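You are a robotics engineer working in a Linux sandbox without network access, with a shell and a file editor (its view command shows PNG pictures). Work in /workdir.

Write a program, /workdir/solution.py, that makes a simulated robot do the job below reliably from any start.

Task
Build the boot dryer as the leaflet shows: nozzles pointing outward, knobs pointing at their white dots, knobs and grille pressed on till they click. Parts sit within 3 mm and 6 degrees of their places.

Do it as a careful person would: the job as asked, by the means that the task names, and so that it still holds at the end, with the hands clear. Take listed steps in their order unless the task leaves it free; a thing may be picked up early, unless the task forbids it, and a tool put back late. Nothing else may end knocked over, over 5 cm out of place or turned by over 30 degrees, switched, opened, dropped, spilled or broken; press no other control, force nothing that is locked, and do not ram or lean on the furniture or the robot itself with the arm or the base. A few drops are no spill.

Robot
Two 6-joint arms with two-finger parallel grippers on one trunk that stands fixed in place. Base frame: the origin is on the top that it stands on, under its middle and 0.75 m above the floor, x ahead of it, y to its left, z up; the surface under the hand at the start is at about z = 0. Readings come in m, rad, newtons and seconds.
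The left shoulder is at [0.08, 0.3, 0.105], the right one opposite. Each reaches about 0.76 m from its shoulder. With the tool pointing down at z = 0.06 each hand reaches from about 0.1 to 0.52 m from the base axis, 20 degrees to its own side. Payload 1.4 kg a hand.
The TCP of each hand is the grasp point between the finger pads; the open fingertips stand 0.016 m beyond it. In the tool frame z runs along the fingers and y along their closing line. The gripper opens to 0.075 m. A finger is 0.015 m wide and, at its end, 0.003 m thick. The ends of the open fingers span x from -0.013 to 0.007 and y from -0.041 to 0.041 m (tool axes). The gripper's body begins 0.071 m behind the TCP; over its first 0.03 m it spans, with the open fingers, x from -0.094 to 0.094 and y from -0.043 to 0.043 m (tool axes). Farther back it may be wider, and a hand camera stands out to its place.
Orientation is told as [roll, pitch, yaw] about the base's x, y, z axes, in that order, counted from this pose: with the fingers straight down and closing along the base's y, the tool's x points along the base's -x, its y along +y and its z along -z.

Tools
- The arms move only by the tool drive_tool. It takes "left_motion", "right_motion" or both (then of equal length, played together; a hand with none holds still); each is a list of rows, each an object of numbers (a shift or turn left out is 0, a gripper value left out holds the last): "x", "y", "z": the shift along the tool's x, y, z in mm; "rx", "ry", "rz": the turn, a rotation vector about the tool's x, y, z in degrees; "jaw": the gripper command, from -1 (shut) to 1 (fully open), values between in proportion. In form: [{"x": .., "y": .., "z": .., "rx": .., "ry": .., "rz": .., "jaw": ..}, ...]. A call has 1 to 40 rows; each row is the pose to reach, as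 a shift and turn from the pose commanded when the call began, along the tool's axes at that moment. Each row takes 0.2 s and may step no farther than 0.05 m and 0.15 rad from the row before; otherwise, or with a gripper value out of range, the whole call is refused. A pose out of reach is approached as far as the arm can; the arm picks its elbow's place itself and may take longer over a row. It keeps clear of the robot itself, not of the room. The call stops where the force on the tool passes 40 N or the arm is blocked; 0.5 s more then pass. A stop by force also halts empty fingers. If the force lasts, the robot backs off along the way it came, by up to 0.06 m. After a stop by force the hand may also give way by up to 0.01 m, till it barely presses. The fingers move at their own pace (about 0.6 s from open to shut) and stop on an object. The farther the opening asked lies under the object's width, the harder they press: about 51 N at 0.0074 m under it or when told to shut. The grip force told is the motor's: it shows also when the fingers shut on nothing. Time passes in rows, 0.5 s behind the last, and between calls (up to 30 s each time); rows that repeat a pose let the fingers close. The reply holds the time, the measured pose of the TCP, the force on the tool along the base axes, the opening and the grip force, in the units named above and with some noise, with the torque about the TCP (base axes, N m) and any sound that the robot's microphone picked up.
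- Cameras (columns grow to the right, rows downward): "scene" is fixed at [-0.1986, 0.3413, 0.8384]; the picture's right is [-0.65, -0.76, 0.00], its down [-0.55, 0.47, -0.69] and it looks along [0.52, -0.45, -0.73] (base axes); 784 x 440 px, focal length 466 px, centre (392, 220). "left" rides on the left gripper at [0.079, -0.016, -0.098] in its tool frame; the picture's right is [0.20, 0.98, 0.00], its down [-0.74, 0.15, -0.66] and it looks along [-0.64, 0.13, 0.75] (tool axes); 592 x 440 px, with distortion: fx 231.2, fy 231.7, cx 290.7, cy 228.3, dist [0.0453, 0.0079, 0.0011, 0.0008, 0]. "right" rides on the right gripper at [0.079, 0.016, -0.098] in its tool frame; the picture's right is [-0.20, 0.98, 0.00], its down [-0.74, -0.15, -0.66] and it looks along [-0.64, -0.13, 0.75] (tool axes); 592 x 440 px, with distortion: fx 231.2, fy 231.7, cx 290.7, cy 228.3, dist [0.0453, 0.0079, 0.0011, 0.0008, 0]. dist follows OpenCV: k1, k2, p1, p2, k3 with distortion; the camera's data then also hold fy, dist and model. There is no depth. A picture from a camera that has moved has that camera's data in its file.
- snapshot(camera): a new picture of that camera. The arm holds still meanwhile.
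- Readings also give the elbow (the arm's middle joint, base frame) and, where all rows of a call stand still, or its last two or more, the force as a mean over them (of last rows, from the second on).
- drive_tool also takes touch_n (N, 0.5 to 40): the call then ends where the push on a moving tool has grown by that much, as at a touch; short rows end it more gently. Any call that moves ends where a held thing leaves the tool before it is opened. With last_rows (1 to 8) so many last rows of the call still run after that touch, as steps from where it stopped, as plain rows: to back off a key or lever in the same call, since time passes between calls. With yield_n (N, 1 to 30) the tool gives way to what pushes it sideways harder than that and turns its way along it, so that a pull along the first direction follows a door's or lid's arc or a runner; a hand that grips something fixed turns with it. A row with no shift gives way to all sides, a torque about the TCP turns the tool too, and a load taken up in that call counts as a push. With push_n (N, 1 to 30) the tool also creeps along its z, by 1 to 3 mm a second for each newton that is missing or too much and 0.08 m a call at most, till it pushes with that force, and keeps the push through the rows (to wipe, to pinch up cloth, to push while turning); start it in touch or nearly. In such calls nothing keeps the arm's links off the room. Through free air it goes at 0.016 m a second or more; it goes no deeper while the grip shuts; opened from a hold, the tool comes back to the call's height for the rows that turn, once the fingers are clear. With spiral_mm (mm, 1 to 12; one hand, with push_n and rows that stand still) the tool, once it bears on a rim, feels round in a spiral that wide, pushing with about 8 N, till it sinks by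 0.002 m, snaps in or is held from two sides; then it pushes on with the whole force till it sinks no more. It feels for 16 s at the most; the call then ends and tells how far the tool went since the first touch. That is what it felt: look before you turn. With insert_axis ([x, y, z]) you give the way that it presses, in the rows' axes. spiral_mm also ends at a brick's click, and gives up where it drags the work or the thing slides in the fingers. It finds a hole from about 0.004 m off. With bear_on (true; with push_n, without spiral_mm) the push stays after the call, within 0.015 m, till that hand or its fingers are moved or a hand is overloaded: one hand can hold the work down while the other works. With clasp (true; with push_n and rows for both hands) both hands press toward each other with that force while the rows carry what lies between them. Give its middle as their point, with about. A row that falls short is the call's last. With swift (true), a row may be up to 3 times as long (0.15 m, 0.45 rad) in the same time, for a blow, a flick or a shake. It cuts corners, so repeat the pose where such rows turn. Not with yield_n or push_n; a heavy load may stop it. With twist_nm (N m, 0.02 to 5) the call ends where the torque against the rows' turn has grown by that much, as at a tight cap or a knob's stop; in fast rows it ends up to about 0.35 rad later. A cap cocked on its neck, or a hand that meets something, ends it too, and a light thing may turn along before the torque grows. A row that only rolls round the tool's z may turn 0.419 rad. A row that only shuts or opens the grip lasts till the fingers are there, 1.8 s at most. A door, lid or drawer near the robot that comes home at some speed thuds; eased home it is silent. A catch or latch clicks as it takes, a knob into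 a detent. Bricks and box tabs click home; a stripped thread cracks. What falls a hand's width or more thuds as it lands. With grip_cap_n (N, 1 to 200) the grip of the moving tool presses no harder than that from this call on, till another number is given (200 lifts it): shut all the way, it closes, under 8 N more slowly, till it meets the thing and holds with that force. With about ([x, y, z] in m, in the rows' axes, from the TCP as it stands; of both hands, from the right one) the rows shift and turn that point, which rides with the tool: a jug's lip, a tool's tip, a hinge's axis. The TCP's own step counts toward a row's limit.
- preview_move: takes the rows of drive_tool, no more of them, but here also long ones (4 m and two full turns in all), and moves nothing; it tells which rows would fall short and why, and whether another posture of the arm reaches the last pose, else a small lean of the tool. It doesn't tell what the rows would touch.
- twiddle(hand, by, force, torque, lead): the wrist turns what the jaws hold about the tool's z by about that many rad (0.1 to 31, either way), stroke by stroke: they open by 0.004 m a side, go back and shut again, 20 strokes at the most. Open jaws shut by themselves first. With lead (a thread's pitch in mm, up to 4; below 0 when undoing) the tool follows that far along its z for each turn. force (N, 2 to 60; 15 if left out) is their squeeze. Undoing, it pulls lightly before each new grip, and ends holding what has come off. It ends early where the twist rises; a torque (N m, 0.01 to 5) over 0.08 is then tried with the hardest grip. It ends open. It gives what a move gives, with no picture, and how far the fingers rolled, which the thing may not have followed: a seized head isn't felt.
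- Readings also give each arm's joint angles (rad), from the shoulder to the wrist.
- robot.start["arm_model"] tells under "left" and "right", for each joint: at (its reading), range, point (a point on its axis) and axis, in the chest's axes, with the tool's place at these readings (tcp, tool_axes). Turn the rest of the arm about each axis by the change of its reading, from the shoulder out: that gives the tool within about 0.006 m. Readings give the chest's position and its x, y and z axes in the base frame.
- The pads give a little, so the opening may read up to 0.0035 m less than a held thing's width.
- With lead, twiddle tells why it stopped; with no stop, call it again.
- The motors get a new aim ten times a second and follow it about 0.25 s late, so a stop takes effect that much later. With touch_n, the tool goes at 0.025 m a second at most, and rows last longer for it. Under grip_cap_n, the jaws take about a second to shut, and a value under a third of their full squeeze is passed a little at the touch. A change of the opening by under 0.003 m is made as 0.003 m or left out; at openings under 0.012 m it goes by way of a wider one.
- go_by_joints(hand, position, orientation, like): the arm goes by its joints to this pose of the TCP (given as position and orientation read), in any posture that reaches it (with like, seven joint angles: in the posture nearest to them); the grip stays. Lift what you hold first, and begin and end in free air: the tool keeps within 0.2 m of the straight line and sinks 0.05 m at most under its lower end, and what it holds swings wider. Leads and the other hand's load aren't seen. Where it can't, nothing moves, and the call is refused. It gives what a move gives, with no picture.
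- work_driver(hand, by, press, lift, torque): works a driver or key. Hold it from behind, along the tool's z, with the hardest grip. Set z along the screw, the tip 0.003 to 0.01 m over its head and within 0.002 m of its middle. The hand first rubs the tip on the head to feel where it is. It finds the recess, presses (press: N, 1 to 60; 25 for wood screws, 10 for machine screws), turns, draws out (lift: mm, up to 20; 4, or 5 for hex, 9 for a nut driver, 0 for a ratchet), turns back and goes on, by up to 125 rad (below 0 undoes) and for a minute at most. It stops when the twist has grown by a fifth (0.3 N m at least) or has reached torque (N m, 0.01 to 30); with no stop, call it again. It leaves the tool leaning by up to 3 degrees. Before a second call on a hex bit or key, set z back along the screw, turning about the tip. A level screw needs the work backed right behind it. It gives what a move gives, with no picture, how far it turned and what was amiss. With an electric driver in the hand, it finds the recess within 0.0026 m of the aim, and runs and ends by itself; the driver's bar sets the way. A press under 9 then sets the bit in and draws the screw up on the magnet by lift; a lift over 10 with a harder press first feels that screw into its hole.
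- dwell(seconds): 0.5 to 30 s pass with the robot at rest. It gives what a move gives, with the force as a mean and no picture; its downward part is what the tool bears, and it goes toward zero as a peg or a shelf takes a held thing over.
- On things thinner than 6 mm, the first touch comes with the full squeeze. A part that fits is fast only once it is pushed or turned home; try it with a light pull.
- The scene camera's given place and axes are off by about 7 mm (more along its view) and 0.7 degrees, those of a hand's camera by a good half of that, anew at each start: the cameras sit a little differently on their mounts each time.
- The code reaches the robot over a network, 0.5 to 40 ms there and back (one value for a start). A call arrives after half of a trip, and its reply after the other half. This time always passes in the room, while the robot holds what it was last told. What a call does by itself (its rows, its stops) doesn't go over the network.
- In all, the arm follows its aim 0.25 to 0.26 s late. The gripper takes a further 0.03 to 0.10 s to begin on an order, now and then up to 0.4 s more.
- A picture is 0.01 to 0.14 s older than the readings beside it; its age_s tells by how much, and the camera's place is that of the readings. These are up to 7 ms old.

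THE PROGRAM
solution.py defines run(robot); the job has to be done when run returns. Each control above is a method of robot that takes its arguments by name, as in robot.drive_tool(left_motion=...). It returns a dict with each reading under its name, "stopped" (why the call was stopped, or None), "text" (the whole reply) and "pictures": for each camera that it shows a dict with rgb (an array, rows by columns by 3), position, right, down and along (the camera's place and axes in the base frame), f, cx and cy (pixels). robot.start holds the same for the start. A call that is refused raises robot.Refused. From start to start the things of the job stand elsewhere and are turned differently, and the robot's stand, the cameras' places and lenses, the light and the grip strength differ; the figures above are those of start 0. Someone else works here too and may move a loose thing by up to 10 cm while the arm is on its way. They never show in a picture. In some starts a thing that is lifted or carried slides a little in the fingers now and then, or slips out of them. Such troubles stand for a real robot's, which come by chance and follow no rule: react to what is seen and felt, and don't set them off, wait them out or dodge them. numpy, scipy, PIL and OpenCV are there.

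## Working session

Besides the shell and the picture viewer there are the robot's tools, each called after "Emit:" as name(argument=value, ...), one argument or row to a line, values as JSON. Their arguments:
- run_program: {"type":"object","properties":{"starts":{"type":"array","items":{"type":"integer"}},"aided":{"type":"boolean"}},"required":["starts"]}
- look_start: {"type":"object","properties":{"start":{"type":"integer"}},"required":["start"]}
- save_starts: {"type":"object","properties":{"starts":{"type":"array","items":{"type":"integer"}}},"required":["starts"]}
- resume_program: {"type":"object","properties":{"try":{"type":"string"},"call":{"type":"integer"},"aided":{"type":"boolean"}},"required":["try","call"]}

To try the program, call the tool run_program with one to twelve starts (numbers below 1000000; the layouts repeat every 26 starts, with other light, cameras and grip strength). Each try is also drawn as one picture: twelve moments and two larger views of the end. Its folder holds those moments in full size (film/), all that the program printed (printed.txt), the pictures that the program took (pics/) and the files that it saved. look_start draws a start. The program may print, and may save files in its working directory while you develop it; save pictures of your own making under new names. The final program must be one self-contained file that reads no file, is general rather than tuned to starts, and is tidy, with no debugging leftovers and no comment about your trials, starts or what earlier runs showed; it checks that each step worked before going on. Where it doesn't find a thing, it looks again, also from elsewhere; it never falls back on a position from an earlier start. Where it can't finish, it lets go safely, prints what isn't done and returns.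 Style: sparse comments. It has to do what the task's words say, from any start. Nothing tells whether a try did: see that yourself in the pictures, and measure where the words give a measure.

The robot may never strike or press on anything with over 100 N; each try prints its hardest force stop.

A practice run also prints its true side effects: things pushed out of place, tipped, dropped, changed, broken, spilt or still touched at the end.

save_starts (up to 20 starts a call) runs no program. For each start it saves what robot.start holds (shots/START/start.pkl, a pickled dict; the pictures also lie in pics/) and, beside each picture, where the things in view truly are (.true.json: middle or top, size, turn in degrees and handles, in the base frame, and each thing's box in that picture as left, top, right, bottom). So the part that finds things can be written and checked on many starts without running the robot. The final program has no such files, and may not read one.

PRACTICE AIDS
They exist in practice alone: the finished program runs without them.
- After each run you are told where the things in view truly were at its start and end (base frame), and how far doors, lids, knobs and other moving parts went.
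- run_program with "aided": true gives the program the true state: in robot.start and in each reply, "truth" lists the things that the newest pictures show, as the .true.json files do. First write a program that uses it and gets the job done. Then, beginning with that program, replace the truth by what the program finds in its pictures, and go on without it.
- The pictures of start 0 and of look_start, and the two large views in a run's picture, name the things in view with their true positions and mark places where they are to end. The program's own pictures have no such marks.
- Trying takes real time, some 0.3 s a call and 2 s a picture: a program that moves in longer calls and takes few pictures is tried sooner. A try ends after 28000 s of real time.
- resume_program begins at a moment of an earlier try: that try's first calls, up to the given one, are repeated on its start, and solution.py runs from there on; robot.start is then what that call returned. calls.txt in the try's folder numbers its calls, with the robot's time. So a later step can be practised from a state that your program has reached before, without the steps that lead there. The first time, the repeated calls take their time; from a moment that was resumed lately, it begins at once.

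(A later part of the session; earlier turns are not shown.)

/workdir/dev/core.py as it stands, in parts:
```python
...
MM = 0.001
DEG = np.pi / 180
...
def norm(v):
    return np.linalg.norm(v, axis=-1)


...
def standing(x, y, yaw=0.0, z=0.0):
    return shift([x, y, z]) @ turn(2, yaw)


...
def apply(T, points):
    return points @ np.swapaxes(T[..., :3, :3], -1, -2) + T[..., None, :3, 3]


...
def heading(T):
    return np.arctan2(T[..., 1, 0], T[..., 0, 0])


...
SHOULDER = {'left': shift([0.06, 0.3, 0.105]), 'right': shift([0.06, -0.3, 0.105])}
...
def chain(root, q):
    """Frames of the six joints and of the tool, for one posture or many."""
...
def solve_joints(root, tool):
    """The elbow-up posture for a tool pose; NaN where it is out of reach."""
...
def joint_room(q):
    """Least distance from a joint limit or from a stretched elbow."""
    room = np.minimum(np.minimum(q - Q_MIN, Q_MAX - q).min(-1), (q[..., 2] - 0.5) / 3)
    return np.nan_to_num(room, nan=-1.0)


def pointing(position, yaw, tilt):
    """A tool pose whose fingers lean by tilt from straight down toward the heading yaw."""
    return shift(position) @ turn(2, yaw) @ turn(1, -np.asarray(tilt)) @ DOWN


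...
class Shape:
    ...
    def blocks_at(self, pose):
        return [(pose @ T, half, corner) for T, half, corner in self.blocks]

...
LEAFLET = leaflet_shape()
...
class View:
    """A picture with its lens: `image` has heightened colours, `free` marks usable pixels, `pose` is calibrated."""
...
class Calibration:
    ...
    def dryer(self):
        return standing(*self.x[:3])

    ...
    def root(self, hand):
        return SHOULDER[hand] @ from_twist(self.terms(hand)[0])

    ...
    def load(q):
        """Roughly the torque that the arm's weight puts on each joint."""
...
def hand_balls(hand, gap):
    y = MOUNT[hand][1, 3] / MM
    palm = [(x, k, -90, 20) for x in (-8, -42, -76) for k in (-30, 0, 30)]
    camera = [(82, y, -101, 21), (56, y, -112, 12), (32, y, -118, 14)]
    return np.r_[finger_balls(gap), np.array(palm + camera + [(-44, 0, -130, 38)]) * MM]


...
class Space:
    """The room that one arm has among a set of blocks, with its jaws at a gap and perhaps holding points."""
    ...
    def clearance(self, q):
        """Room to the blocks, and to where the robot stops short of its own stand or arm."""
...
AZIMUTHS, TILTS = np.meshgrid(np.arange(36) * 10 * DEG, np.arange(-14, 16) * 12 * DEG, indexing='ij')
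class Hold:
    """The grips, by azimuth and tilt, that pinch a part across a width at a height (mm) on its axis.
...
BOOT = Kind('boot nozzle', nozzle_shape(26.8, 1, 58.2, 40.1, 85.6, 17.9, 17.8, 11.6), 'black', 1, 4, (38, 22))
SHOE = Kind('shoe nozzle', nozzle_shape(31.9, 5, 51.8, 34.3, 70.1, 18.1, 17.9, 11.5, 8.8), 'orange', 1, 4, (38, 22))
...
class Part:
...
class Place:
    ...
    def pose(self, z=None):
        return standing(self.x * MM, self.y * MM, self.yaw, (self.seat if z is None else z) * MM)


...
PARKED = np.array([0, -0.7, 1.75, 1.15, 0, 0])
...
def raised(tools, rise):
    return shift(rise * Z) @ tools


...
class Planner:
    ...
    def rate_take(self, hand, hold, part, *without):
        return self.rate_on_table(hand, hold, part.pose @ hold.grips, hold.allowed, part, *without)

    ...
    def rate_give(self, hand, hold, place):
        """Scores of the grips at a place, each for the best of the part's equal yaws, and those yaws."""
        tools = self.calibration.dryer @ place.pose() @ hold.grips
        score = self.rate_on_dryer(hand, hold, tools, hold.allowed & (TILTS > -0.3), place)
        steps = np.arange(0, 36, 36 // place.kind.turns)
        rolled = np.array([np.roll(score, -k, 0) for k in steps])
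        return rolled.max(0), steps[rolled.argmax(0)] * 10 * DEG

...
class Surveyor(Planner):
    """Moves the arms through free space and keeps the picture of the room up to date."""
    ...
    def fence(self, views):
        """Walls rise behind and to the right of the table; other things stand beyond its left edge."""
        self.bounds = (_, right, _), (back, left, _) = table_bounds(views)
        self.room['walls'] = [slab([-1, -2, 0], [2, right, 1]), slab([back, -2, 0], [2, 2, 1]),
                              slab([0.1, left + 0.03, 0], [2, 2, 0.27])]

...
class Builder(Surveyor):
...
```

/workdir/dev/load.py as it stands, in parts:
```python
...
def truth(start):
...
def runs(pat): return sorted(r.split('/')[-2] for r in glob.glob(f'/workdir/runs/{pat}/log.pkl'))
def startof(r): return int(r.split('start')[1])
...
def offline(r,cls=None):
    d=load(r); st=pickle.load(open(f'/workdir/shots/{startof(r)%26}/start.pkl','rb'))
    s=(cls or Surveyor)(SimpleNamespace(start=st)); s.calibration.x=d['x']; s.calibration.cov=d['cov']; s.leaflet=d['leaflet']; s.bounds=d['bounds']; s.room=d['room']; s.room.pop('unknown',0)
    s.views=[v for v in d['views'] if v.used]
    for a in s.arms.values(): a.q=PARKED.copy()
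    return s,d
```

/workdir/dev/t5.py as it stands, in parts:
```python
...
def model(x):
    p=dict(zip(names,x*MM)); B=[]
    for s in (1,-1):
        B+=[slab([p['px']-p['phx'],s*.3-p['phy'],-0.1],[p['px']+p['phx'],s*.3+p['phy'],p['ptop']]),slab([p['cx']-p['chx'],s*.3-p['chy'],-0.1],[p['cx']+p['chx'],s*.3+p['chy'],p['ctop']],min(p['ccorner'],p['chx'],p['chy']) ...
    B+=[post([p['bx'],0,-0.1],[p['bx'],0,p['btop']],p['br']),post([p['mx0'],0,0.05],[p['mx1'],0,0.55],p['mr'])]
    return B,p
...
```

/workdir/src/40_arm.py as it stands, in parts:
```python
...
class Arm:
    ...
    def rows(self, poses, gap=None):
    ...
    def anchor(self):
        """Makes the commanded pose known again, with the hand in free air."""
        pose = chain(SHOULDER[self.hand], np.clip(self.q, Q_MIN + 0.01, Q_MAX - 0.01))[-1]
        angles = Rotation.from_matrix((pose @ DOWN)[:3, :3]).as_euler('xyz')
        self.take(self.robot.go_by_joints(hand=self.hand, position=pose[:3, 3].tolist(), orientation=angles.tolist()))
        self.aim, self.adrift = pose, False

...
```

```bash
cd /workdir; cat src/90_builder.py; cat dev/debug.py dev/load.py dev/t14.py; cat solution.py
```

```text
# ---------------------------------------------------------------- building

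class Builder(Surveyor):
    def __init__(self, robot):
        super().__init__(robot)
        self.steps = leaflet_steps()

    def measure(self, view, part, spread, carried=(), any_yaw=False):
        """A part's pose as a picture shows it, or None."""
        shape, back = part.kind.shape, inv(view.pose)
        blockers = self.in_the_way(view, part) + [(DRYER, back @ self.calibration.dryer), *carried]
        found = search_fit(shape, view, back @ part.pose, spread, self.rng, blockers)
        for T in part.kind.spun(found.pose)[1:] if any_yaw else ():
            other = fit(shape, T, 4 * spread, [(view, np.eye(4), blockers)], (6, 4, 3, 2, 2))
            found = other if other.hits > 1.08 * found.hits else found
        pose = view.pose @ found.pose
        return pose if found.share > 0.3 and found.count > 12 and self.wood_share(view, part, pose) < 0.4 else None

    @staticmethod
    def wood_share(view, part, pose):
        return np.mean(view.lookup(view.labels, apply(pose, part.kind.inside), LABEL['unseen']) == LABEL['wood'])

    def review(self, view, target):
        """Brings the loose parts round a target up to date, and notes any that have gone."""
        for part in [part for part in self.parts if not part.place and part is not target]:
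            T = inv(view.pose) @ part.pose
            if norm(T[:3, 3]) < 0.45 and shown_share(view, part.kind.shape, T, self.in_the_way(view, part)) > 0.7:
                if self.wood_share(view, part, part.pose) > 0.9:
                    self.lose(part, part.pose[:3, 3])
                elif norm((part.pose - target.pose)[:3, 3]) < 0.13:
                    pose = self.measure(view, part, on_table(part.pose, 0.003, 0.05))
                    part.pose = part.pose if pose is None else pose

    def measure_held(self, view, move):
        """Finds how the part lies in the fingers, where it may have slid or swung round the pinch."""
        mount, shape = inv(self.calibration.mount(move.hand)), move.part.kind.shape
        A = adjoint(inv(move.held) @ shift(move.hold.pad))
        best = None
        for scale in (1, 4):
            spread = A @ np.diag(np.array([1.5 * scale, 0.6, 1.5 * scale, 8, 30 * scale, 8]) * MM) ** 2 @ A.T
            spread += spread_of(0, 0, 0.02)
            found = search_fit(shape, view, mount @ move.held, spread, self.rng)
            best = found if best is None or found.hits > 1.15 * best.hits else best
        if best.share > 0.25:
            move.held = inv(mount) @ best.pose
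        return best.share > 0.25

    def ban(self, arm, tool, why):
        self.banned[arm.hand].append(tool)
        raise Failed(why)

    def approach(self, arm, move):
        """Brings the open fingers round the part; tells whether the plan still holds for what is seen."""
        part, hold = move.part, move.hold
        planned = part.pose
        self.go(arm, arm.joints(overlook(planned @ move.grip)), hold.opening)
        for close in (False, True):
            view = self.look(arm.hand)
            pose = self.measure(view, part, on_table(part.pose, 0.002 if close else 0.005, 0.06), any_yaw=not close)
            if pose is None:
                self.lose(part, part.pose[:3, 3])
                arm.line_to(overlook(planned @ move.grip))
                return False
            part.pose = pose
            tool = pose @ move.grip
            if not close:
                self.review(view, part)
                if self.lost_at is not None or norm(to_twist(inv(planned) @ pose)[3:]) > 12 * DEG:
                    return False
                if self.rate_on_table(arm.hand, hold, tool[None], np.ones(1, bool), part)[0] < 0.0005:
                    return False
                if not arm.reaches([backed_off(tool, 0.03), backed_off(tool, 0.01), tool]):
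                    self.ban(arm, tool, 'the hand would come too near the robot')
                arm.line_to(backed_off(tool, 0.035))
        arm.line_to(backed_off(tool, 0.018))
        arm.settle(backed_off(tool, 0.016), hold.pad, 0.0015, 2)
        arm.line_to(backed_off(tool, 0.002), 0.008)
        arm.settle(tool, hold.pad, 0.001, 3)
        if norm(arm.miss(tool, hold.pad)) > 0.004:
            arm.adrift = True
            arm.line_to(backed_off(arm.tool, 0.05))
            self.ban(arm, tool, 'the fingers did not get round the part')
        return True

    def grasp(self, arm, move):
        part, hold = move.part, move.hold
        move.held = inv(arm.tool) @ part.pose
        move.held[1, 3] -= apply(move.held, hold.point[None])[0, 1]
        arm.jaws(0)
        if not -0.005 < arm.gap - hold.width < 0.003 or arm.gap < 0.002:
            arm.jaws(hold.opening)
            arm.line_to(overlook(arm.tool))
            raise Failed(f'the grip on the {part.kind.name} missed')

    def lift(self, arm, move, height=0.04):
        arm.line_to(raised(arm.tool, height))
        self.feel(arm, move.part)
        self.measure_held(self.look(arm.hand), move)

    def let_go(self, arm, move):
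        move.part.pose = arm.tool @ move.held
        arm.jaws(move.hold.parting)
        move.held = None
        arm.line_to(backed_off(arm.tool, 0.05))
        return self.look(arm.hand)

    def put_down(self, arm, move):
        part = move.part
        self.go(arm, arm.joints(raised(move.target, 0.04) @ inv(move.held)), None, part, move.held)
        self.measure_held(self.look(arm.hand), move)
        tool = move.target @ inv(move.held)
        arm.line_to(raised(tool, 0.004))
        arm.settle(raised(tool, 0.002), move.held[:3, 3], 0.002, 2)
        self.feel(arm, part)
        arm.press(move.held[:3, 3], 4)
        pose = self.measure(self.let_go(arm, move), part, on_table(move.target, 0.004, 0.06) + spread_of(0.001, 0.02, 0))
        if pose is None:
            self.lose(part, move.target[:3, 3])
        else:
            part.pose = standing(*pose[:2, 3], heading(pose))

    def put_away(self, arm, move):
        """Sets down a part that could not be brought where it was meant to go."""
        spots = self.free_spots(move.part, 1500)
        room = self.rate_on_table(arm.hand, move.hold, spots @ inv(move.held), np.ones(len(spots), bool), move.part)
        if room.max() < 0:
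            raise Failed(f'there is no room to set down the {move.part.kind.name}')
        move.target = spots[np.argmax(room.clip(None, 0.015) - 0.01 * norm(spots[:, :3, 3] - arm.tool[:3, 3]))]
        self.put_down(arm, move)

    def goal(self, view, move, carried=()):
        """The part's seat, as this picture shows the dryer and the stack that it goes on."""
        below = move.place.below
        self.sight(view, self.in_the_way(view, move.part) + list(carried))
        goal = self.calibration.dryer @ move.target
        if below and below.kind in (TUBE, EXTENSION):
            part = below.part
            pose = self.measure(view, part, spread_of([0.0012, 0.0012, 0.001], 0.006, 0.001), carried)
            if pose is not None:
                goal[:3, 3] = apply(pose, (move.place.seat - below.seat) * MM * Z[None])[0]
        return goal

    def line_up(self, arm, move):
        """Brings the part's foot to just over its place; gives the tool's pose for any height of the foot."""
        place, part = move.place, move.part
        goal = self.calibration.dryer @ move.target

        def tool(height):
            return raised(goal, (height - place.seat) * MM) @ inv(move.held)

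        arm.line_to(tool(place.entry + 10))
        for _ in range(3):
            self.feel(arm, part)
            view = self.look(arm.hand)
            self.measure_held(view, move)
            part.pose = arm.tool @ move.held
            goal = self.goal(view, move)
            off = to_twist(inv(part.pose) @ goal)
            if norm(off[:2]) < 0.004 and norm(off[3:]) < 3 * DEG:
                break
            arm.line_to(tool(place.entry + 10))
        if self.rate_on_dryer(arm.hand, move.hold, tool(place.seat)[None], np.ones(1, bool), place, part)[0] < -0.003:
            raise Failed(f'the {part.kind.name} has shifted too far in the fingers')
        arm.line_to(tool(place.entry + 5), 0.006)
        arm.settle(tool(place.entry + 4), move.held[:3, 3], 0.0008, 3)
        arm.settle(tool(place.entry + 2.5), move.held[:3, 3], 0.0005, 4)
        return tool

    def slide_on(self, arm, move, tool, feel_round):
        """Lowers the part on to its seat and presses it home; tells whether it got there."""
        place, foot = move.place, move.held[:3, 3]

        def height():
            return place.seat - arm.miss(tool(place.seat), foot)[2] / MM

        arm.line_to(tool(max(place.entry - 7, place.seat)), 0.003)
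        if height() > place.entry - 3:
            arm.press(foot, 8)
        if height() > place.entry - 3 and feel_round:
            arm.drive([arm.aim] * 2, push_n=8, spiral_mm=4, insert_axis=(-arm.read[2, :3]).tolist())
        if height() > place.entry - 3 and place.kind.push < 20:
            return False
        arm.line_to(tool(place.seat), 0.005)
        if place.kind.push > 20:
            return any('click' in arm.press(foot, force) for force in (15, 25, 34)) or height() < place.seat + 1
        arm.press(foot, place.kind.push)
        return height() < place.seat + 3

    def put_on(self, arm, move):
        place, part = move.place, move.part
        seated = self.calibration.dryer @ move.target @ inv(move.held)
        over = raised(seated, (place.entry - place.seat + 25) * MM)
        self.go(arm, arm.joints(over), None, part, move.held)
        if not arm.reaches([raised(seated, 0.02), seated]):
            self.ban(arm, seated, 'the hand would come too near the robot')
        for attempt in range(4):
            tool = self.line_up(arm, move)
            home = self.slide_on(arm, move, tool, attempt > 0)
            self.feel(arm, part)
            if home:
                break
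            arm.line_to(raised(arm.tool, tool(place.entry + 14)[2, 3] - arm.tool[2, 3]), 0.006)
            if arm.adrift:
                arm.anchor()
        else:
            self.ban(arm, seated, f'the {part.kind.name} does not go on')
        part.place, place.part = place, part
        place.tries += 1

    def inspect(self, view, move):
        """How far the part is off its place, as a twist, or None where it isn't seen there."""
        self.sight(view, self.in_the_way(view))
        part, goal = move.part, self.calibration.dryer @ move.target
        part.pose = goal
        pose = self.measure(view, part, spread_of([0.0015, 0.0015, 0.002], 0.015, 0.05))
        if pose is None:
            return None
        part.pose = pose
        return to_twist(inv(goal) @ pose)

    def carry(self, move):
        arm = self.arms[move.hand]
        self.make_way(arm)
        if not self.approach(arm, move):
            return
        self.grasp(arm, move)
        try:
            self.lift(arm, move)
            if not move.place:
                return self.put_down(arm, move)
            self.put_on(arm, move)
        except Failed:
            if move.held is not None and move.part in self.parts:
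                self.put_away(arm, move)
            raise
        self.inspect(self.let_go(arm, move), move)

    def open_places(self):
        return [place for step in self.steps for place in step if not place.part]

    def build(self):
        self.prepare()
        self.search()
        for step in self.steps:
            problem = None
            for _ in range(8 + 4 * len(step)):
                places = [place for place in step if not place.part]
                if not places:
                    break
                try:
                    if self.lost_at is not None:
                        self.search()
                    move = self.choose(places, self.open_places())
                    if move:
                        self.carry(move)
                        continue
                except Failed as failure:
                    problem = failure
                    continue
                raise Failed(f'no {places[0].kind.name} is to be had')
            else:
                raise problem or Failed('it takes too many tries')


def run(robot):
    builder = Builder(robot)
    try:
        builder.build()
    except Failed as failure:
        print('Stopped because', failure)
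    for arm in builder.arms.values():
        builder.park(arm)
    for place in builder.open_places():
        print('Not fitted:', place.kind.name)
import sys; sys.path.insert(0,'/workdir/dev')
import core, pickle, time, traceback
from core import *
np.set_printoptions(precision=1,suppress=True,linewidth=170)
LOG=[]; MOVES=[]; T0=time.time(); OUT=[]
def mm(T): return (to_twist(T)/np.repeat([MM,DEG],3)).round(1)
def say(*a): OUT.append(' '.join(str(x) for x in a))
def hook(cls,name,after=None,before=None):
    f=getattr(cls,name)
    def g(*a,**k):
        if before: before(*a,**k)
        r=f(*a,**k)
        if after: after(r,*a,**k)
        return r
    setattr(cls,name,g)
LAST={}
hook(core,'fit',lambda r,shape,*a,**k: LAST.setdefault('fits',[]).append(r))
def _look(v,s,camera): LOG.append(v); v.gap=s.arms[camera].gap if camera in s.arms else 0; v.mount=s.calibration.mount(camera) if camera in s.arms else None; v.n=len(LOG)-1
hook(Surveyor,'look',_look)
def _sight0(s,v,*a,**k): LAST['fits']=[]; LAST['T']=inv(v.pose)@s.calibration.dryer
def _sight(r,s,v,*a,**k):
    if not LAST['fits']: return
    f=max(LAST['fits'],key=lambda f:f.hits); say('  sight',v.n,v.camera,r,mm(inv(LAST['T'])@f.pose),round(f.share,2),f.count)
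hook(Surveyor,'sight',_sight,_sight0)
def _drive(r,arm,poses,gap=None,**o):
    p=arm.reply; MOVES.append(dict(hand=arm.hand,t=p['t'],q=arm.q.copy(),aim=poses[-1],way=arm.way.copy(),F=p[arm.hand+'_wrist_force'],M=p[arm.hand+'_ft_torque'],n=len(poses),gap=arm.gap,o=o,adrift=arm.adrift,stopped=p['stopped']))
    if p['stopped']: say('  STOP',round(p['t'],1),p['stopped'][:150])
hook(Arm,'drive',_drive)
def save(s):
    vs=[]
    for v in LOG:
        vs.append(dict(camera=v.camera,rgb=v.rgb,focal=v.focal,centre=v.centre,dist=v.dist,read=v.read,pose=v.pose,final=s.calibration.camera(v)[0],free=np.packbits(v.free),q=getattr(v,'q',None),way=getattr(v,'way',None),gap=v.gap,mount=v.mount,used=v in s.views,notes=getattr(v,'notes',[])))
    pickle.dump(dict(views=vs,x=s.calibration.x,cov=s.calibration.cov,leaflet=s.leaflet,bounds=getattr(s,'bounds',None),room=s.room,moves=MOVES,parts=[(p.kind.name,p.pose,p.place is not None) for p in s.parts]),open('log.pkl','wb'))
    open('debug.txt','w').write('\n'.join(OUT)+'\n')
import sys; sys.path.insert(0,'/workdir/dev')
from core import *
import pickle,glob,json
np.set_printoptions(precision=1,suppress=True,linewidth=170)
def mm(T): return (to_twist(T)/np.repeat([MM,DEG],3)).round(1)
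KINDS={k.name:k for k in (CEDAR,FILTER,GRILLE,HEAT_KNOB,TIMER_KNOB,CUP,TUBE,EXTENSION,BOOT,SHOE)}
def mk(e,final=True):
    R=e['read']; v=View(e['camera'],dict(rgb=e['rgb'],f=e['focal'][0],fy=e['focal'][1],cx=e['centre'][0]+.5,cy=e['centre'][1]+.5,dist=e['dist'],position=R[:3,3],right=R[:3,0],down=R[:3,1],along=R[:3,2]))
    v.pose=e['final' if final else 'pose']; v.free=np.unpackbits(e['free']).reshape(v.free.shape); v.q=e['q']; v.way=e['way']; v.gap=e['gap']; v.mount=e['mount']; v.used=e['used']; v.notes=e.get('notes',[])
    return v
def load(run,final=True):
    d=pickle.load(open(f'/workdir/runs/{run}/log.pkl','rb')); d['views']=[mk(e,final) for e in d['views']]
    for i,v in enumerate(d['views']): v.n=i
    d['dryer']=standing(*d['x'][:3]); return d
def crop(v,shape,T,size=330,label='',draw=True,gamma=0.7,pad=1.25):
    uv=v.pixels(apply(T,shape.corners)); c=(uv.min(0)+uv.max(0))/2; w=max((uv.max(0)-uv.min(0)).max()*pad,40); s=size/w
    if v.camera!='scene': s=-s
    M=np.array([[s,0,size/2-s*c[0]],[0,s,size/2-s*c[1]]])
    im=cv2.warpAffine((255*(v.rgb[...,::-1]/255.)**gamma).astype('u1'),M,(size,size),flags=cv2.INTER_CUBIC)
    if draw:
        e=Edges(v,shape,T,2)
        for p,o,wt in zip(e.uv,e.offset,e.weight):
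            q=M@np.r_[p,1]; cv2.circle(im,(int(q[0]*4),int(q[1]*4)),5,(0,255,0) if abs(o)<0.8 and wt>0.3 else (0,0,255),-1,cv2.LINE_AA,2)
    cv2.putText(im,label,(3,14),0,0.45,(0,255,255),1); return im
def sheet(ims,cols,out='/workdir/v/a.png'):
    ims=list(ims)
    while len(ims)%cols: ims.append(ims[0]*0)
    cv2.imwrite(out,np.vstack([np.hstack(ims[i:i+cols]) for i in range(0,len(ims),cols)]))
PAL=np.array([(120,170,200),(0,0,0),(255,255,255),(255,0,0),(0,200,0),(0,140,255),(40,60,130),(0,0,255),(255,0,255),(128,128,128)],'u1')
def up(v,im): return im[::-1,::-1].copy() if v.camera!='scene' else cv2.resize(im,(592,440))
NAMES={'boot nozzle':BOOT,'shoe nozzle':SHOE,'long air tube':TUBE,'short extension tube':EXTENSION,'drip cup':CUP,'cedar scent block':CEDAR,'dryer air filter':FILTER,'dryer intake grille':GRILLE}
def truth(start):
    out=[]; D=None
    for f in glob.glob(f'/workdir/shots/{start%26}/pics/*true.json'):
        for t in json.load(open(f))['things']:
            x,y=t['centre'][:2]
            if t['name']=='boot dryer base': D=standing(x,y,(t['yaw']+90)*DEG)
            elif t['name'] in NAMES:
                k=NAMES[t['name']]; T=standing(x,y,t['yaw']*DEG)@shift([{SHOE:-0.0105,BOOT:-0.014}.get(k,0),0,0])
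                if not any(norm(T[:2,3]-o[1][:2,3])<0.01 for o in out): out.append((k,T))
    return D,out
def runs(pat): return sorted(r.split('/')[-2] for r in glob.glob(f'/workdir/runs/{pat}/log.pkl'))
def startof(r): return int(r.split('start')[1])
def calib(d):
    c=Calibration(); c.x=d['x']; c.cov=d['cov']; return c
def offline(r,cls=None):
    d=load(r); st=pickle.load(open(f'/workdir/shots/{startof(r)%26}/start.pkl','rb'))
    s=(cls or Surveyor)(SimpleNamespace(start=st)); s.calibration.x=d['x']; s.calibration.cov=d['cov']; s.leaflet=d['leaflet']; s.bounds=d['bounds']; s.room=d['room']; s.room.pop('unknown',0)
    s.views=[v for v in d['views'] if v.used]
    for a in s.arms.values(): a.q=PARKED.copy()
    return s,d
from load import *
import time
for r in runs(sys.argv[1]):
    s,d=offline(r,Builder); D,tr=truth(startof(r)); G=d['dryer']@inv(D); t=time.time()
    cells=s.detect(); bad=[]
    for k,P in tr:
        e=min([(norm((G@P)[:2,3]-p.pose[:2,3]),p) for p in s.parts if p.kind is k]+[(1,None)],key=lambda x:x[0])
        if e[0]>0.012: bad.append((k.name,round(e[0]*1000))); s.parts.append(Part(k,G@P)) if k in s.missing() else 0
        elif k.turns<36 and abs(wrap(heading(G@P)-heading(e[1].pose),2*np.pi/k.turns))>8*DEG: bad.append((k.name,'yaw',round(wrap(heading(G@P)-heading(e[1].pose),2*np.pi/k.turns)/DEG)))
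    out=f'{r} {bad} {time.time()-t:.0f}s:'; t=time.time()
    for step in s.steps:
        for _ in range(12):
            places=[p for p in step if not p.part]
            if not places: break
            m=s.choose(places,s.open_places())
            if not m:
                out+=' NONE:'+places[0].kind.name+str([(p.pose[:2,3]*1000).round() for p in s.parts if p.kind is places[0].kind and not p.place]); p=[p for p in s.parts if p.kind is places[0].kind and not p.place][0]; m=Move(0,p,'x',None,np.eye(4),places[0].pose(),places[0])
            else: out+=f" {m.part.kind.name[:2]}{m.hand[0].upper()}{'' if m.place else '>'}{round(180-lean(m.grip)/DEG)}{'!' if s.keep_off<KEEP_OFF else ''}"+(f'({(m.score-.05)*1000:.0f})' if m.place and m.score<0.058 else '')
            if m.place: m.part.place=m.place; m.place.part=m.part; m.part.pose=s.calibration.dryer@m.target
            else: m.part.pose=m.target
    print(out,f'{time.time()-t:.0f}s',flush=True)
import sys; sys.path.insert(0,'/workdir/dev')
from debug import *
def run(robot):
    s=Surveyor(robot)
    try:
        s.prepare(); say('bounds',s.bounds*1000,'dryer',s.calibration.x[:3]*1000,'leaflet',None if s.leaflet is None else mm(s.leaflet),LAST['fits'][-1].share); print(OUT[-1])
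        s.look_round(10)
        for a in s.arms.values(): s.park(a)
    except Exception: print(traceback.format_exc()[-600:])
    print(len(LOG),'pictures',round(time.time()-T0),'s wall',time.time(),max(a.reply['t'] for a in s.arms.values()))
    save(s)
```

```bash
cd /workdir; ls runs; cat > dev/t15.py <<'EOF'
from load import *
import time
for r in runs(sys.argv[1]):
    s,d=offline(r,Builder); D,tr=truth(startof(r))
    for step in s.steps[:6]:
        for p in step:
            part=Part(p.kind,s.calibration.dryer@p.pose(),p); p.part=part; s.parts.append(part)
    print(r,'dryer',(s.calibration.x[:3]*[1000,1000,1/DEG]).round())
    for step in s.steps[6:]:
        for p in step:
            for hand in s.arms:
                g,_=s.rate_give(hand,p.kind.holds[0],p)
                ok=g>0.002
                print('  ',p.kind.name,p.x,p.y,hand,ok.sum(),round(g.max()*1000,1),'az',sorted(set((AZIMUTHS[ok]/DEG).round().astype(int).tolist())),'tilt',sorted(set((TILTS[ok]/DEG).round().astype(int).tolist())))
        for p in step:
            part=Part(p.kind,s.calibration.dryer@p.pose(),p); p.part=part; s.parts.append(part)
EOF
cd dev; python3 t15.py '011*' | head -60; python3 -c "
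from load import *
for k in (BOOT,SHOE):
    h=k.holds[0]
    for j in range(10,24): print(round(TILTS[0,j]/DEG), ''.join('#' if a else '.' for a in h.allowed[:,j]))
"
```

```text
003_start1
004_start1
005_start1
006_start1
007_start1
008_start1
009_start1
010_start1
011_start0
011_start18
012_start27
012_start31
012_start34
012_start35
012_start36
012_start38
012_start39
012_start41
012_start43
012_start45
011_start0 dryer [ 358. -232.    2.]
   boot nozzle 68.2 85.2 left 25 28.0 az [160, 170, 180, 190, 200, 210, 220, 230, 240] tilt [60, 72, 84, 96, 108]
   boot nozzle 68.2 85.2 right 24 28.0 az [250, 260, 300, 310, 320, 330, 340, 350] tilt [48, 60, 72, 84, 96, 108]
   boot nozzle 68.2 -85.2 left 5 18.1 az [20, 30, 40, 50] tilt [84, 96]
   boot nozzle 68.2 -85.2 right 19 28.0 az [30, 40, 50, 60, 70, 80, 120, 130] tilt [60, 72, 84, 96, 108]
   shoe nozzle -68 85.2 left 14 28.0 az [170, 180, 190] tilt [36, 48, 60, 72, 84]
   shoe nozzle -68 85.2 right 18 28.0 az [290, 300, 310, 320, 330, 340, 350] tilt [24, 36, 48, 60, 72, 84]
   shoe nozzle -68 -85.2 left 7 10.5 az [10, 20, 30, 40, 50, 340] tilt [72, 84]
   shoe nozzle -68 -85.2 right 3 14.3 az [50, 60, 70] tilt [72, 84]
011_start18 dryer [306.  94.   3.]
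   boot nozzle 68.2 85.2 left 11 28.0 az [190, 200, 210, 220, 230, 240, 280, 290] tilt [60, 72, 84, 96, 108]
   boot nozzle 68.2 85.2 right 22 28.0 az [20, 300, 310, 320, 330, 340, 350] tilt [60, 72, 84, 96]
   boot nozzle 68.2 -85.2 left 26 28.0 az [0, 10, 20, 30, 40, 50, 60, 100] tilt [36, 48, 60, 72, 84, 96]
   boot nozzle 68.2 -85.2 right 24 28.0 az [70, 80, 120, 130, 140, 150, 160, 170, 180, 190] tilt [48, 60, 72, 84, 96, 108]
   shoe nozzle -68 85.2 left 5 17.2 az [180, 190] tilt [24, 36, 48, 60]
   shoe nozzle -68 85.2 right 28 28.0 az [0, 10, 20, 30, 40, 290, 300, 310, 320, 330, 340, 350] tilt [36, 48, 60, 72, 84]
   shoe nozzle -68 -85.2 left 33 28.0 az [0, 10, 20, 30, 40, 50, 60, 70, 330, 340, 350] tilt [24, 36, 48, 60, 72, 84]
   shoe nozzle -68 -85.2 right 18 28.0 az [170, 180, 190] tilt [24, 36, 48, 60, 72, 84]
-48 ####################################
-36 ##.....#######################.....#
-24 ##..........#############..........#
-12 ##............#########............#
0 ##..............#####..............#
12 ##...............###...............#
24 ##...............###...............#
36 ##...............###...............#
48 ###..............###..............##
60 #####............###............####
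72 ########.........###.........#######
84 ############....#####....###########
96 ####################################
108 ####################################
-48 ####..#########################..###
-36 ##.........###############.........#
-24 ##...........###########...........#
-12 ###............#######............##
0 ##..............#####..............#
12 ##...............###...............#
24 ##...............###...............#
36 ##...............###...............#
48 ####.............###.............###
60 ####.............###.............###
72 ######...........###...........#####
84 ########.........###.........#######
96 #############..#######..############
108 ####################################
```

View /workdir/start0/pics/000_scene.png

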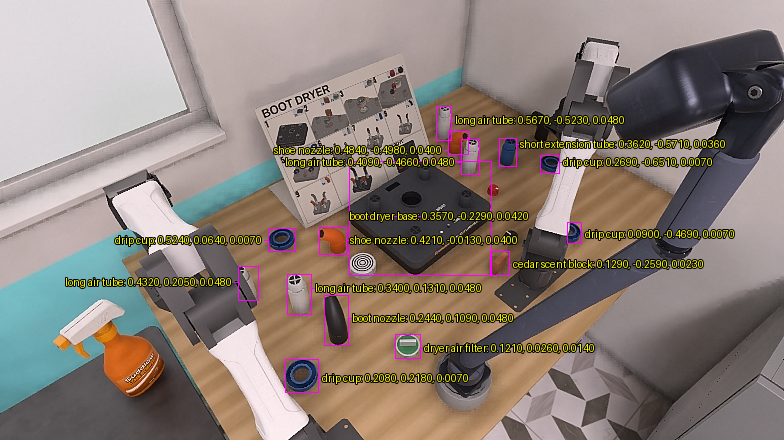

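```bash
cd /workdir/dev; ls ../shots; cat > t16.py <<'EOF'
from load import *
import core
core.AZIMUTHS, core.TILTS = A,T_ = np.meshgrid(np.arange(72)*5*DEG, np.arange(-18,20)*3*DEG, indexing='ij')
for kind,seat,x in ((BOOT,192.8,68.2),(SHOE,139.8,-68)):
  holds={h:Hold(kind.shape,38,h) for h in (14,22,26)}
  print(kind.name)
  for h,hold in holds.items():
    balls=hand_balls('left',hold.opening)
    hold.ok=hold.allowed&((apply(hold.grips,balls[:,:3])[...,2]-balls[:,3]).min(-1)>0.003)
    print(h,'tilts',T_[hold.ok].min()/DEG,T_[hold.ok].max()/DEG,'az at max',(A[hold.ok&(T_>T_[hold.ok].max()-0.06)]/DEG).round())
  for st in range(26):
    D,_=truth(st)
    if D is None: continue
    out=f'{st:2d} {(D[:2,3]*1000).round()} {heading(D)/DEG:5.1f}'
    for y in (85.2,-85.2):
      P=D@standing(x*MM,y*MM,np.sign(y)*np.pi/2,seat*MM); out+=' |'
      for rise in (0,0.027,0.044):
        for sel in (T_>0,T_<0):
          best=-1
          for hand in SHOULDER:
            for h,hold in holds.items():
              tools=(P@hold.grips)[hold.ok&sel]
              best=max(best,np.minimum(joint_room(solve_joints(SHOULDER[hand],tools)),joint_room(solve_joints(SHOULDER[hand],raised(tools,rise)))).max())
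          out+=f' {best:5.2f}'
        out+=','
    print(out)
EOF
python3 t16.py
```

```text
0
1
10
11
12
13
14
15
16
17
18
19
2
20
21
22
23
24
25
3
4
5
6
8
9
boot nozzle
14 tilts -45.0 48.0 az at max [  0.   0.   5.   5.  10.  10.  15.  15.  20.  20.  25.  25.  30. 170. 170. 175. 175. 180. 180. 185. 185. 190. 190. 330. 335. 335. 340. 340. 345. 345. 350. 350. 355.
 355.]
22 tilts -51.0 51.0 az at max [  0.   0.   5.   5.  10.  10.  15.  15.  20.  20.  25. 170. 170. 175. 175. 180. 180. 185. 185. 190. 190. 335. 340. 340. 345. 345. 350. 350. 355. 355.]
26 tilts -51.0 51.0 az at max [  0.   0.   5.   5.  10.  10.  15.  15.  20.  20.  25.  25.  30.  30. 170. 170. 175. 175. 180. 180. 185. 185. 190. 190. 330. 330. 335. 335. 340. 340. 345. 345. 350.
 350. 355. 355.]
 0 [ 357. -229.]   2.0 |  0.36  0.28,  0.31  0.25,  0.28  0.23, |  0.30  0.32,  0.18  0.27,  0.10  0.21,
 1 [334.  -8.]   0.0 |  0.31  0.27,  0.26  0.25,  0.23  0.21, |  0.32  0.29,  0.27  0.24,  0.23  0.21,
 2 [296.  50.]   1.0 |  0.37  0.31,  0.31  0.28,  0.24  0.21, |  0.35  0.31,  0.31  0.22,  0.28  0.18,
 3 [314.   8.]   3.0 |  0.36  0.32,  0.32  0.24,  0.29  0.24, |  0.32  0.27,  0.27  0.26,  0.24  0.23,
 4 [288.   3.]  -7.0 |  0.33  0.33,  0.28  0.25,  0.24  0.22, |  0.42  0.32,  0.37  0.25,  0.34  0.22,
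 5 [304.  98.]  -5.0 |  0.12  0.33,  0.03  0.27, -0.09  0.22, |  0.38  0.30,  0.33  0.25,  0.30  0.18,
 6 [291.  -1.]   2.0 |  0.39  0.32,  0.34  0.25,  0.31  0.18, |  0.36  0.33,  0.32  0.27,  0.28  0.21,
 8 [ 299. -206.]   5.0 |  0.42  0.32,  0.38  0.24,  0.35  0.23, |  0.22  0.31,  0.10  0.26,  0.03  0.19,
 9 [ 304. -211.]   0.0 |  0.43  0.30,  0.38  0.27,  0.35  0.24, |  0.15  0.31,  0.04  0.26, -0.04  0.22,
10 [271. -92.]  10.0 |  0.41  0.30,  0.37  0.26,  0.34  0.23, |  0.19  0.33,  0.13  0.22,  0.08  0.21,
11 [258. -41.]  -4.0 |  0.38  0.31,  0.34  0.23,  0.31  0.22, |  0.43  0.33,  0.39  0.25,  0.34  0.19,
12 [ 301. -188.]  -6.0 |  0.43  0.32,  0.39  0.27,  0.36  0.20, | -0.04  0.28, -0.16  0.26, -0.24  0.20,
13 [ 290. -218.]  -9.0 |  0.45  0.30,  0.41  0.27,  0.38  0.22, | -0.01  0.30, -0.12  0.24, -0.19  0.20,
14 [340. -91.]  -2.0 |  0.34  0.24,  0.29  0.19,  0.26  0.18, |  0.26  0.32,  0.14  0.27,  0.06  0.20,
15 [246.  -7.]   6.0 |  0.45  0.28,  0.41  0.28,  0.38  0.22, |  0.39  0.33,  0.35  0.26,  0.31  0.23,
16 [341. -88.]   9.0 |  0.33  0.25,  0.28  0.22,  0.25  0.18, |  0.07  0.28, -0.13  0.26, -0.24  0.22,
17 [ 287. -252.]   9.0 |  0.43  0.32,  0.38  0.26,  0.35  0.19, |  0.42  0.31,  0.33  0.26,  0.26  0.21,
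18 [308.  89.]   3.0 |  0.30  0.33,  0.19  0.26,  0.12  0.19, |  0.37  0.27,  0.33  0.23,  0.30  0.16,
19 [299.  93.]  -8.0 |  0.15  0.31,  0.07  0.28, -0.02  0.21, |  0.38  0.28,  0.33  0.24,  0.30  0.21,
20 [314. -82.]  -3.0 |  0.36  0.26,  0.32  0.23,  0.29  0.16, |  0.33  0.30,  0.22  0.27,  0.14  0.20,
21 [ 285. -133.]  10.0 |  0.41  0.31,  0.37  0.25,  0.34  0.22, |  0.05  0.29, -0.09  0.28, -0.17  0.21,
22 [ 311. -104.]  -2.0 |  0.38  0.27,  0.34  0.21,  0.30  0.21, |  0.22  0.33,  0.11  0.27,  0.03  0.20,
23 [ 320. -135.]  -1.0 |  0.39  0.27,  0.34  0.24,  0.31  0.21, |  0.07  0.33, -0.05  0.26, -0.13  0.19,
24 [298. -86.]   3.0 |  0.38  0.27,  0.33  0.21,  0.30  0.21, |  0.21  0.31,  0.09  0.26,  0.01  0.19,
25 [284. -79.]   3.0 |  0.39  0.30,  0.34  0.25,  0.31  0.21, |  0.24  0.29,  0.13  0.27,  0.08  0.23,
shoe nozzle
14 tilts -45.0 48.0 az at max [  0.   0.   5.   5.  10.  10.  15.  15.  20.  20.  25.  25.  30. 170. 170. 175. 175. 180. 180. 185. 185. 190. 190. 330. 335. 335. 340. 340. 345. 345. 350. 350. 355.
 355.]
22 tilts -51.0 51.0 az at max [  0.   0.   5.   5.  10.  10.  15.  15.  20.  20.  25.  25.  30.  30. 170. 170. 175. 175. 180. 180. 185. 185. 190. 190. 330. 330. 335. 335. 340. 340. 345. 345. 350.
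 350. 355. 355.]
26 tilts -51.0 51.0 az at max [  0.   0.   5.   5.  10.  10.  15.  15.  20.  20.  25. 165. 165. 170. 170. 175. 175. 180. 180. 185. 185. 190. 190. 195. 195. 335. 340. 340. 345. 345. 350. 350. 355.
 355.]
 0 [ 357. -229.]   2.0 |  0.58  0.44,  0.54  0.33,  0.51  0.32, |  0.29  0.37,  0.19  0.30,  0.13  0.26,
 1 [334.  -8.]   0.0 |  0.55  0.44,  0.52  0.35,  0.49  0.35, |  0.56  0.45,  0.52  0.34,  0.49  0.32,
 2 [296.  50.]   1.0 |  0.59  0.38,  0.55  0.32,  0.51  0.28, |  0.56  0.43,  0.52  0.38,  0.50  0.35,
 3 [314.   8.]   3.0 |  0.58  0.45,  0.54  0.34,  0.51  0.30, |  0.56  0.43,  0.52  0.36,  0.49  0.35,
 4 [288.   3.]  -7.0 |  0.57  0.42,  0.53  0.37,  0.50  0.32, |  0.60  0.44,  0.56  0.35,  0.53  0.33,
 5 [304.  98.]  -5.0 |  0.33  0.34,  0.29  0.26,  0.27  0.20, |  0.57  0.45,  0.53  0.37,  0.51  0.35,
 6 [291.  -1.]   2.0 |  0.59  0.42,  0.55  0.37,  0.52  0.30, |  0.58  0.41,  0.54  0.35,  0.51  0.31,
 8 [ 299. -206.]   5.0 |  0.61  0.39,  0.57  0.33,  0.54  0.26, |  0.07  0.14, -0.04  0.08, -0.10  0.04,
 9 [ 304. -211.]   0.0 |  0.61  0.38,  0.57  0.33,  0.54  0.27, |  0.07  0.12, -0.05  0.07, -0.12  0.04,
10 [271. -92.]  10.0 |  0.58  0.42,  0.55  0.39,  0.52  0.35, |  0.35  0.24,  0.31  0.18,  0.28  0.13,
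11 [258. -41.]  -4.0 |  0.58  0.43,  0.54  0.37,  0.52  0.30, |  0.61  0.33,  0.57  0.28,  0.54  0.27,
12 [ 301. -188.]  -6.0 |  0.60  0.41,  0.56  0.37,  0.54  0.31, |  0.19  0.07,  0.13  0.02,  0.09 -0.02,
13 [ 290. -218.]  -9.0 |  0.61  0.39,  0.57  0.34,  0.55  0.29, |  0.12 -0.02,  0.05 -0.09, -0.04 -0.12,
14 [340. -91.]  -2.0 |  0.54  0.43,  0.50  0.37,  0.48  0.35, |  0.53  0.39,  0.43  0.34,  0.37  0.29,
15 [246.  -7.]   6.0 |  0.61  0.41,  0.57  0.35,  0.55  0.30, |  0.60  0.39,  0.55  0.33,  0.53  0.32,
16 [341. -88.]   9.0 |  0.55  0.45,  0.51  0.39,  0.48  0.33, |  0.31  0.43,  0.27  0.34,  0.24  0.28,
17 [ 287. -252.]   9.0 |  0.46  0.22,  0.38  0.19,  0.33  0.16, |  0.31  0.14,  0.22  0.09,  0.17  0.05,
18 [308.  89.]   3.0 |  0.51  0.33,  0.42  0.27,  0.36  0.22, |  0.55  0.44,  0.51  0.38,  0.49  0.34,
19 [299.  93.]  -8.0 |  0.33  0.35,  0.30  0.27,  0.27  0.21, |  0.57  0.45,  0.53  0.38,  0.51  0.34,
20 [314. -82.]  -3.0 |  0.54  0.45,  0.51  0.39,  0.48  0.35, |  0.56  0.37,  0.47  0.28,  0.41  0.21,
21 [ 285. -133.]  10.0 |  0.60  0.42,  0.56  0.37,  0.53  0.34, |  0.27  0.20,  0.22  0.13,  0.19  0.08,
22 [ 311. -104.]  -2.0 |  0.56  0.43,  0.52  0.38,  0.50  0.34, |  0.41  0.33,  0.31  0.24,  0.27  0.21,
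23 [ 320. -135.]  -1.0 |  0.58  0.45,  0.54  0.38,  0.51  0.32, |  0.27  0.30,  0.23  0.23,  0.20  0.20,
24 [298. -86.]   3.0 |  0.56  0.45,  0.52  0.39,  0.50  0.35, |  0.39  0.33,  0.32  0.25,  0.30  0.22,
25 [284. -79.]   3.0 |  0.56  0.45,  0.52  0.36,  0.50  0.35, |  0.42  0.32,  0.34  0.24,  0.32  0.19,
```

```bash
cd /workdir/dev; cat > t17.py <<'EOF'
from load import *
import core
def world(st):
    start=pickle.load(open(f'/workdir/shots/{st}/start.pkl','rb'))
    s=Builder(SimpleNamespace(start=start)); D,tr=truth(st); s.calibration.x[:3]=D[0,3],D[1,3],heading(D)
    s.fence([View('scene',start['pictures']['scene'])]); s.leaflet=standing(D[0,3]+0.185,D[1,3]); s.room['leaflet']=LEAFLET.blocks_at(s.leaflet)
    s.parts=[Part(k,P) for k,P in tr]
    for a in s.arms.values(): a.q=PARKED.copy()
    return s
if __name__=='__main__':
  for st in range(26):
    if st==7: continue
    s=world(st); out=f'{st} n={len(s.parts)}'
    for p in s.parts:
        d=min(norm(p.pose[:2,3]-[0.06,y]) for y in (0.3,-0.3))
        res=[]
        for s.keep_off in (0.017,0.005,-0.02):
            res.append([round(1000*max(s.rate_take(h,hold,p,*s.parts).max() for hold in p.kind.holds)) for h in s.arms])
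        if max(res[0])<5: out+=f' {p.kind.name} {(p.pose[:2,3]*1000).round()} yaw {heading(p.pose)/DEG:.0f} d={d*1000:.0f} {res};'
    print(out,flush=True)
EOF
python3 t17.py
```

```text
0 n=15 cedar block [ 129. -259.] yaw 92 d=80 [[-16, 0], [-4, 0], [21, 0]];
1 n=15
2 n=15 filter [159. 329.] yaw -90 d=103 [[-1, -12], [-1, 0], [-1, 10]]; drip cup [ 150. -295.] yaw 89 d=90 [[-11, 0], [1, 0], [18, 3]];
3 n=15
4 n=15
5 n=15
6 n=15 cedar block [469. -27.] yaw -135 d=492 [[-5, 1], [-5, 1], [-5, 1]];
8 n=15
9 n=15
10 n=15 filter [165. 309.] yaw -19 d=105 [[-2, -129], [-2, -129], [-1, -129]]; air tube [475.  -6.] yaw -118 d=509 [[-1, -2], [-1, -2], [-1, -2]];
11 n=15 cedar block [  -6. -358.] yaw 88 d=88 [[-13, -1], [-13, -1], [-13, -1]]; extension [146. 340.] yaw -59 d=95 [[0, -2], [2, -2], [5, 5]];
12 n=15
13 n=15
14 n=15
15 n=15 cedar block [ -17. -281.] yaw 131 d=79 [[-20, -10], [-20, -10], [-20, -10]]; extension [149. 312.] yaw -124 d=90 [[0, -12], [0, -9], [3, 11]];
16 n=15
17 n=15
18 n=15
19 n=15
20 n=15 drip cup [ 163. -278.] yaw -65 d=105 [[-6, 3], [2, 4], [13, 8]]; extension [ 625. -323.] yaw -27 d=565 [[-129, 0], [-129, 0], [-129, 0]];
21 n=15 extension [471.   8.] yaw -51 d=504 [[4, 4], [4, 4], [4, 4]];
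22 n=15 filter [  98. -167.] yaw -173 d=138 [[-129, 4], [-129, 9], [-129, 9]];
23 n=15
24 n=15 filter [180. 332.] yaw -67 d=124 [[3, -61], [3, -61], [3, -61]]; drip cup [  57. -436.] yaw -118 d=136 [[-129, 3], [-129, 12], [-129, 18]];
25 n=15 cedar block [ 154. -257.] yaw 12 d=103 [[-11, -2], [1, -2], [11, 0]];
```

```bash
cd /workdir
cat > solution.py <<'EOF'
import sys; sys.path.insert(0,'/workdir/dev')
from debug import *
def run(robot):
    s=Surveyor(robot); rng=np.random.default_rng(int(abs(robot.start['right_position'][0])*1e6)%100000+int(time.time()*1000)%1000)
    arm=s.arms['right']; out=[]; t=time.time()
    print({k:(v if k!='joints' else len(v)) for k,v in robot.start['arm_model']['right'].items()} if isinstance(robot.start['arm_model']['right'],dict) else robot.start['arm_model']['right'])
    arm.anchor(); root=SHOULDER['right']
    while len(out)<12 and time.time()-t<200:
        a=rng.uniform(-2.6,2.6); r=rng.uniform(0.06,0.14)
        P=pointing(root[:3,3]*[1,1,0]+[r*np.cos(a),r*np.sin(a),rng.uniform(0.02,0.07)],rng.uniform(-np.pi,np.pi),rng.uniform(-0.7,0.8))
        q=solve_joints(root,P)
        if joint_room(q)<0.01: continue
        q1=q.copy(); q1[1:4]=arm.q[1:4]
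        path=np.r_[np.linspace(arm.q,q1,7)[1:],np.linspace(q1,q,5)[1:]]
        gap=rng.choice([0.03,0.075])
        txt=robot.preview_move(**arm.rows(chain(root,path)[-1],gap))['text']
        out.append((q,gap,txt)); print(round(1000*Space(s.calibration,'right',[],gap).clearance(q[None])[0]),txt[:420])
    print(time.time()-t)
EOF
```

```text
(no output)
```

Emit:
run_program(
  starts=[1],
)

```text
start 1: the program ran to its end; ended at 1 s after 13 calls; force stops 0; side effects: none; picture: runs/013_start1/film.png
truly, at the start (base frame, m): boot dryer base middle [0.334, -0.008, 0.042], turned -90.0 degrees; cedar scent block middle [0.075, -0.157, 0.023], turned -24.0 degrees; drip cup middle [0.163, 0.492, 0.007], turned -160.0 degrees; long air tube middle [0.205, 0.376, 0.048], turned 133.0 degrees; shoe nozzle middle [0.401, 0.206, 0.04], turned -50.0 degrees; drip cup middle [0.52, -0.288, 0.007], turned 162.0 degrees; long air tube middle [0.115, -0.4, 0.048], turned 87.0 degrees; shoe nozzle middle [0.333, -0.247, 0.04], turned 6.0 degrees; drip cup middle [0.026, 0.157, 0.007], turned 143.0 degrees; long air tube middle [0.53, 0.368, 0.048], turned -32.0 degrees; short extension tube middle [0.362, 0.404, 0.036], turned -73.0 degrees; boot nozzle middle [0.444, 0.342, 0.048], turned 144.0 degrees; drip cup middle [0.404, -0.522, 0.007], turned -23.0 degrees; long air tube middle [0.458, -0.37, 0.048], turned -91.0 degrees; short extension tube middle [0.38, -0.344, 0.036], turned 168.0 degrees; boot nozzle middle [0.314, -0.377, 0.048], turned -93.0 degrees
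truly, at the end (base frame, m): boot dryer base middle [0.334, -0.008, 0.042], turned -90.0 degrees; cedar scent block middle [0.075, -0.157, 0.023], turned -24.0 degrees; drip cup middle [0.163, 0.492, 0.007], turned -160.0 degrees; long air tube middle [0.205, 0.376, 0.048], turned 133.0 degrees; shoe nozzle middle [0.401, 0.206, 0.04], turned -50.0 degrees; drip cup middle [0.52, -0.288, 0.007], turned 162.0 degrees; long air tube middle [0.115, -0.4, 0.048], turned 87.0 degrees; shoe nozzle middle [0.333, -0.247, 0.04], turned 6.0 degrees; drip cup middle [0.026, 0.157, 0.007], turned 143.0 degrees; long air tube middle [0.53, 0.368, 0.048], turned -32.0 degrees; short extension tube middle [0.362, 0.404, 0.036], turned -73.0 degrees; boot nozzle middle [0.444, 0.342, 0.048], turned 144.0 degrees; drip cup middle [0.404, -0.522, 0.007], turned -23.0 degrees; long air tube middle [0.458, -0.37, 0.048], turned -91.0 degrees; short extension tube middle [0.38, -0.344, 0.036], turned 168.0 degrees; boot nozzle middle [0.314, -0.377, 0.048], turned -93.0 degrees
.2945, 0.0212], 'tool_axes': [[-0.9999, 0.0066, 0.0114], [0.0067, 0.9999, 0.0104], [-0.0113, 0.0105, -0.9999]]}
6 right hand would fall short: row 10 (row 10: the arm would meet the robot's body; short by 0.004 m and 0.0 rad; no clear posture reaches the last pose from here; it does with the tool turned by [-0.192, 0.175, -0.07] rad about the base axes)
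-66 right hand would fall short: row 8, 9, 10 (row 8: joint 6 at its end (1 is at the shoulder); short by 0.046 m and 3.037 rad; no clear posture reaches the last pose from here)
-11 right hand would fall short: row 10 (row 10: the arm would meet the robot's body; short by 0.023 m and 0.035 rad; no clear posture reaches the last pose from here)
-36 right hand would fall short: row 6, 7, 8, 9, 10 (row 6: the arm would meet the robot's body; short by 0.048 m and 0.122 rad; no clear posture reaches the last pose from here; it does with the tool turned by [0.035, -0.454, -0.262] rad about the base axes)
-66 right hand would fall short: row 10 (row 10: the arm would meet the robot's body; short by 0.093 m and 0.0 rad; no clear posture reaches the last pose from here)
-14 right hand would fall short: row 10 (row 10: the arm would meet the robot's body; short by 0.043 m and 0.0 rad; no clear posture reaches the last pose from here)
-41 right hand would fall short: row 10 (row 10: the arm would meet the robot's body; short by 0.046 m and 0.087 rad; no clear posture reaches the last pose from here; it does with the tool turned by [-0.489, 0.0, 0.209] rad about the base axes)
-17 right hand would fall short: row 10 (row 10: the arm would meet the robot's body; short by 0.027 m and 0.035 rad; no clear posture reaches the last pose from here)
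19 every row is in reach
-29 right hand would fall short: row 10 (row 10: the arm would meet the robot's body; short by 0.038 m and 0.0 rad; no clear posture reaches the last pose from here; it does with the tool turned by [0.14, 0.506, 0.035] rad about the base axes)
-4 right hand would fall short: row 10 (row 10: the arm would meet the robot's body; short by 0.025 m and 0.035 rad; no clear posture reaches the last pose from here; it does with the tool turned by [0.157, 0.192, -0.087] rad about the base axes)
-6 right hand would fall short: row 6, 7, 8, 9, 10 (row 6: the arm would meet the robot's body; short by 0.044 m and 0.105 rad; no clear posture reaches the last pose from here; it does with the tool turned by [0.017, -0.244, 0.07] rad about the base axes)
3.305440664291382
```

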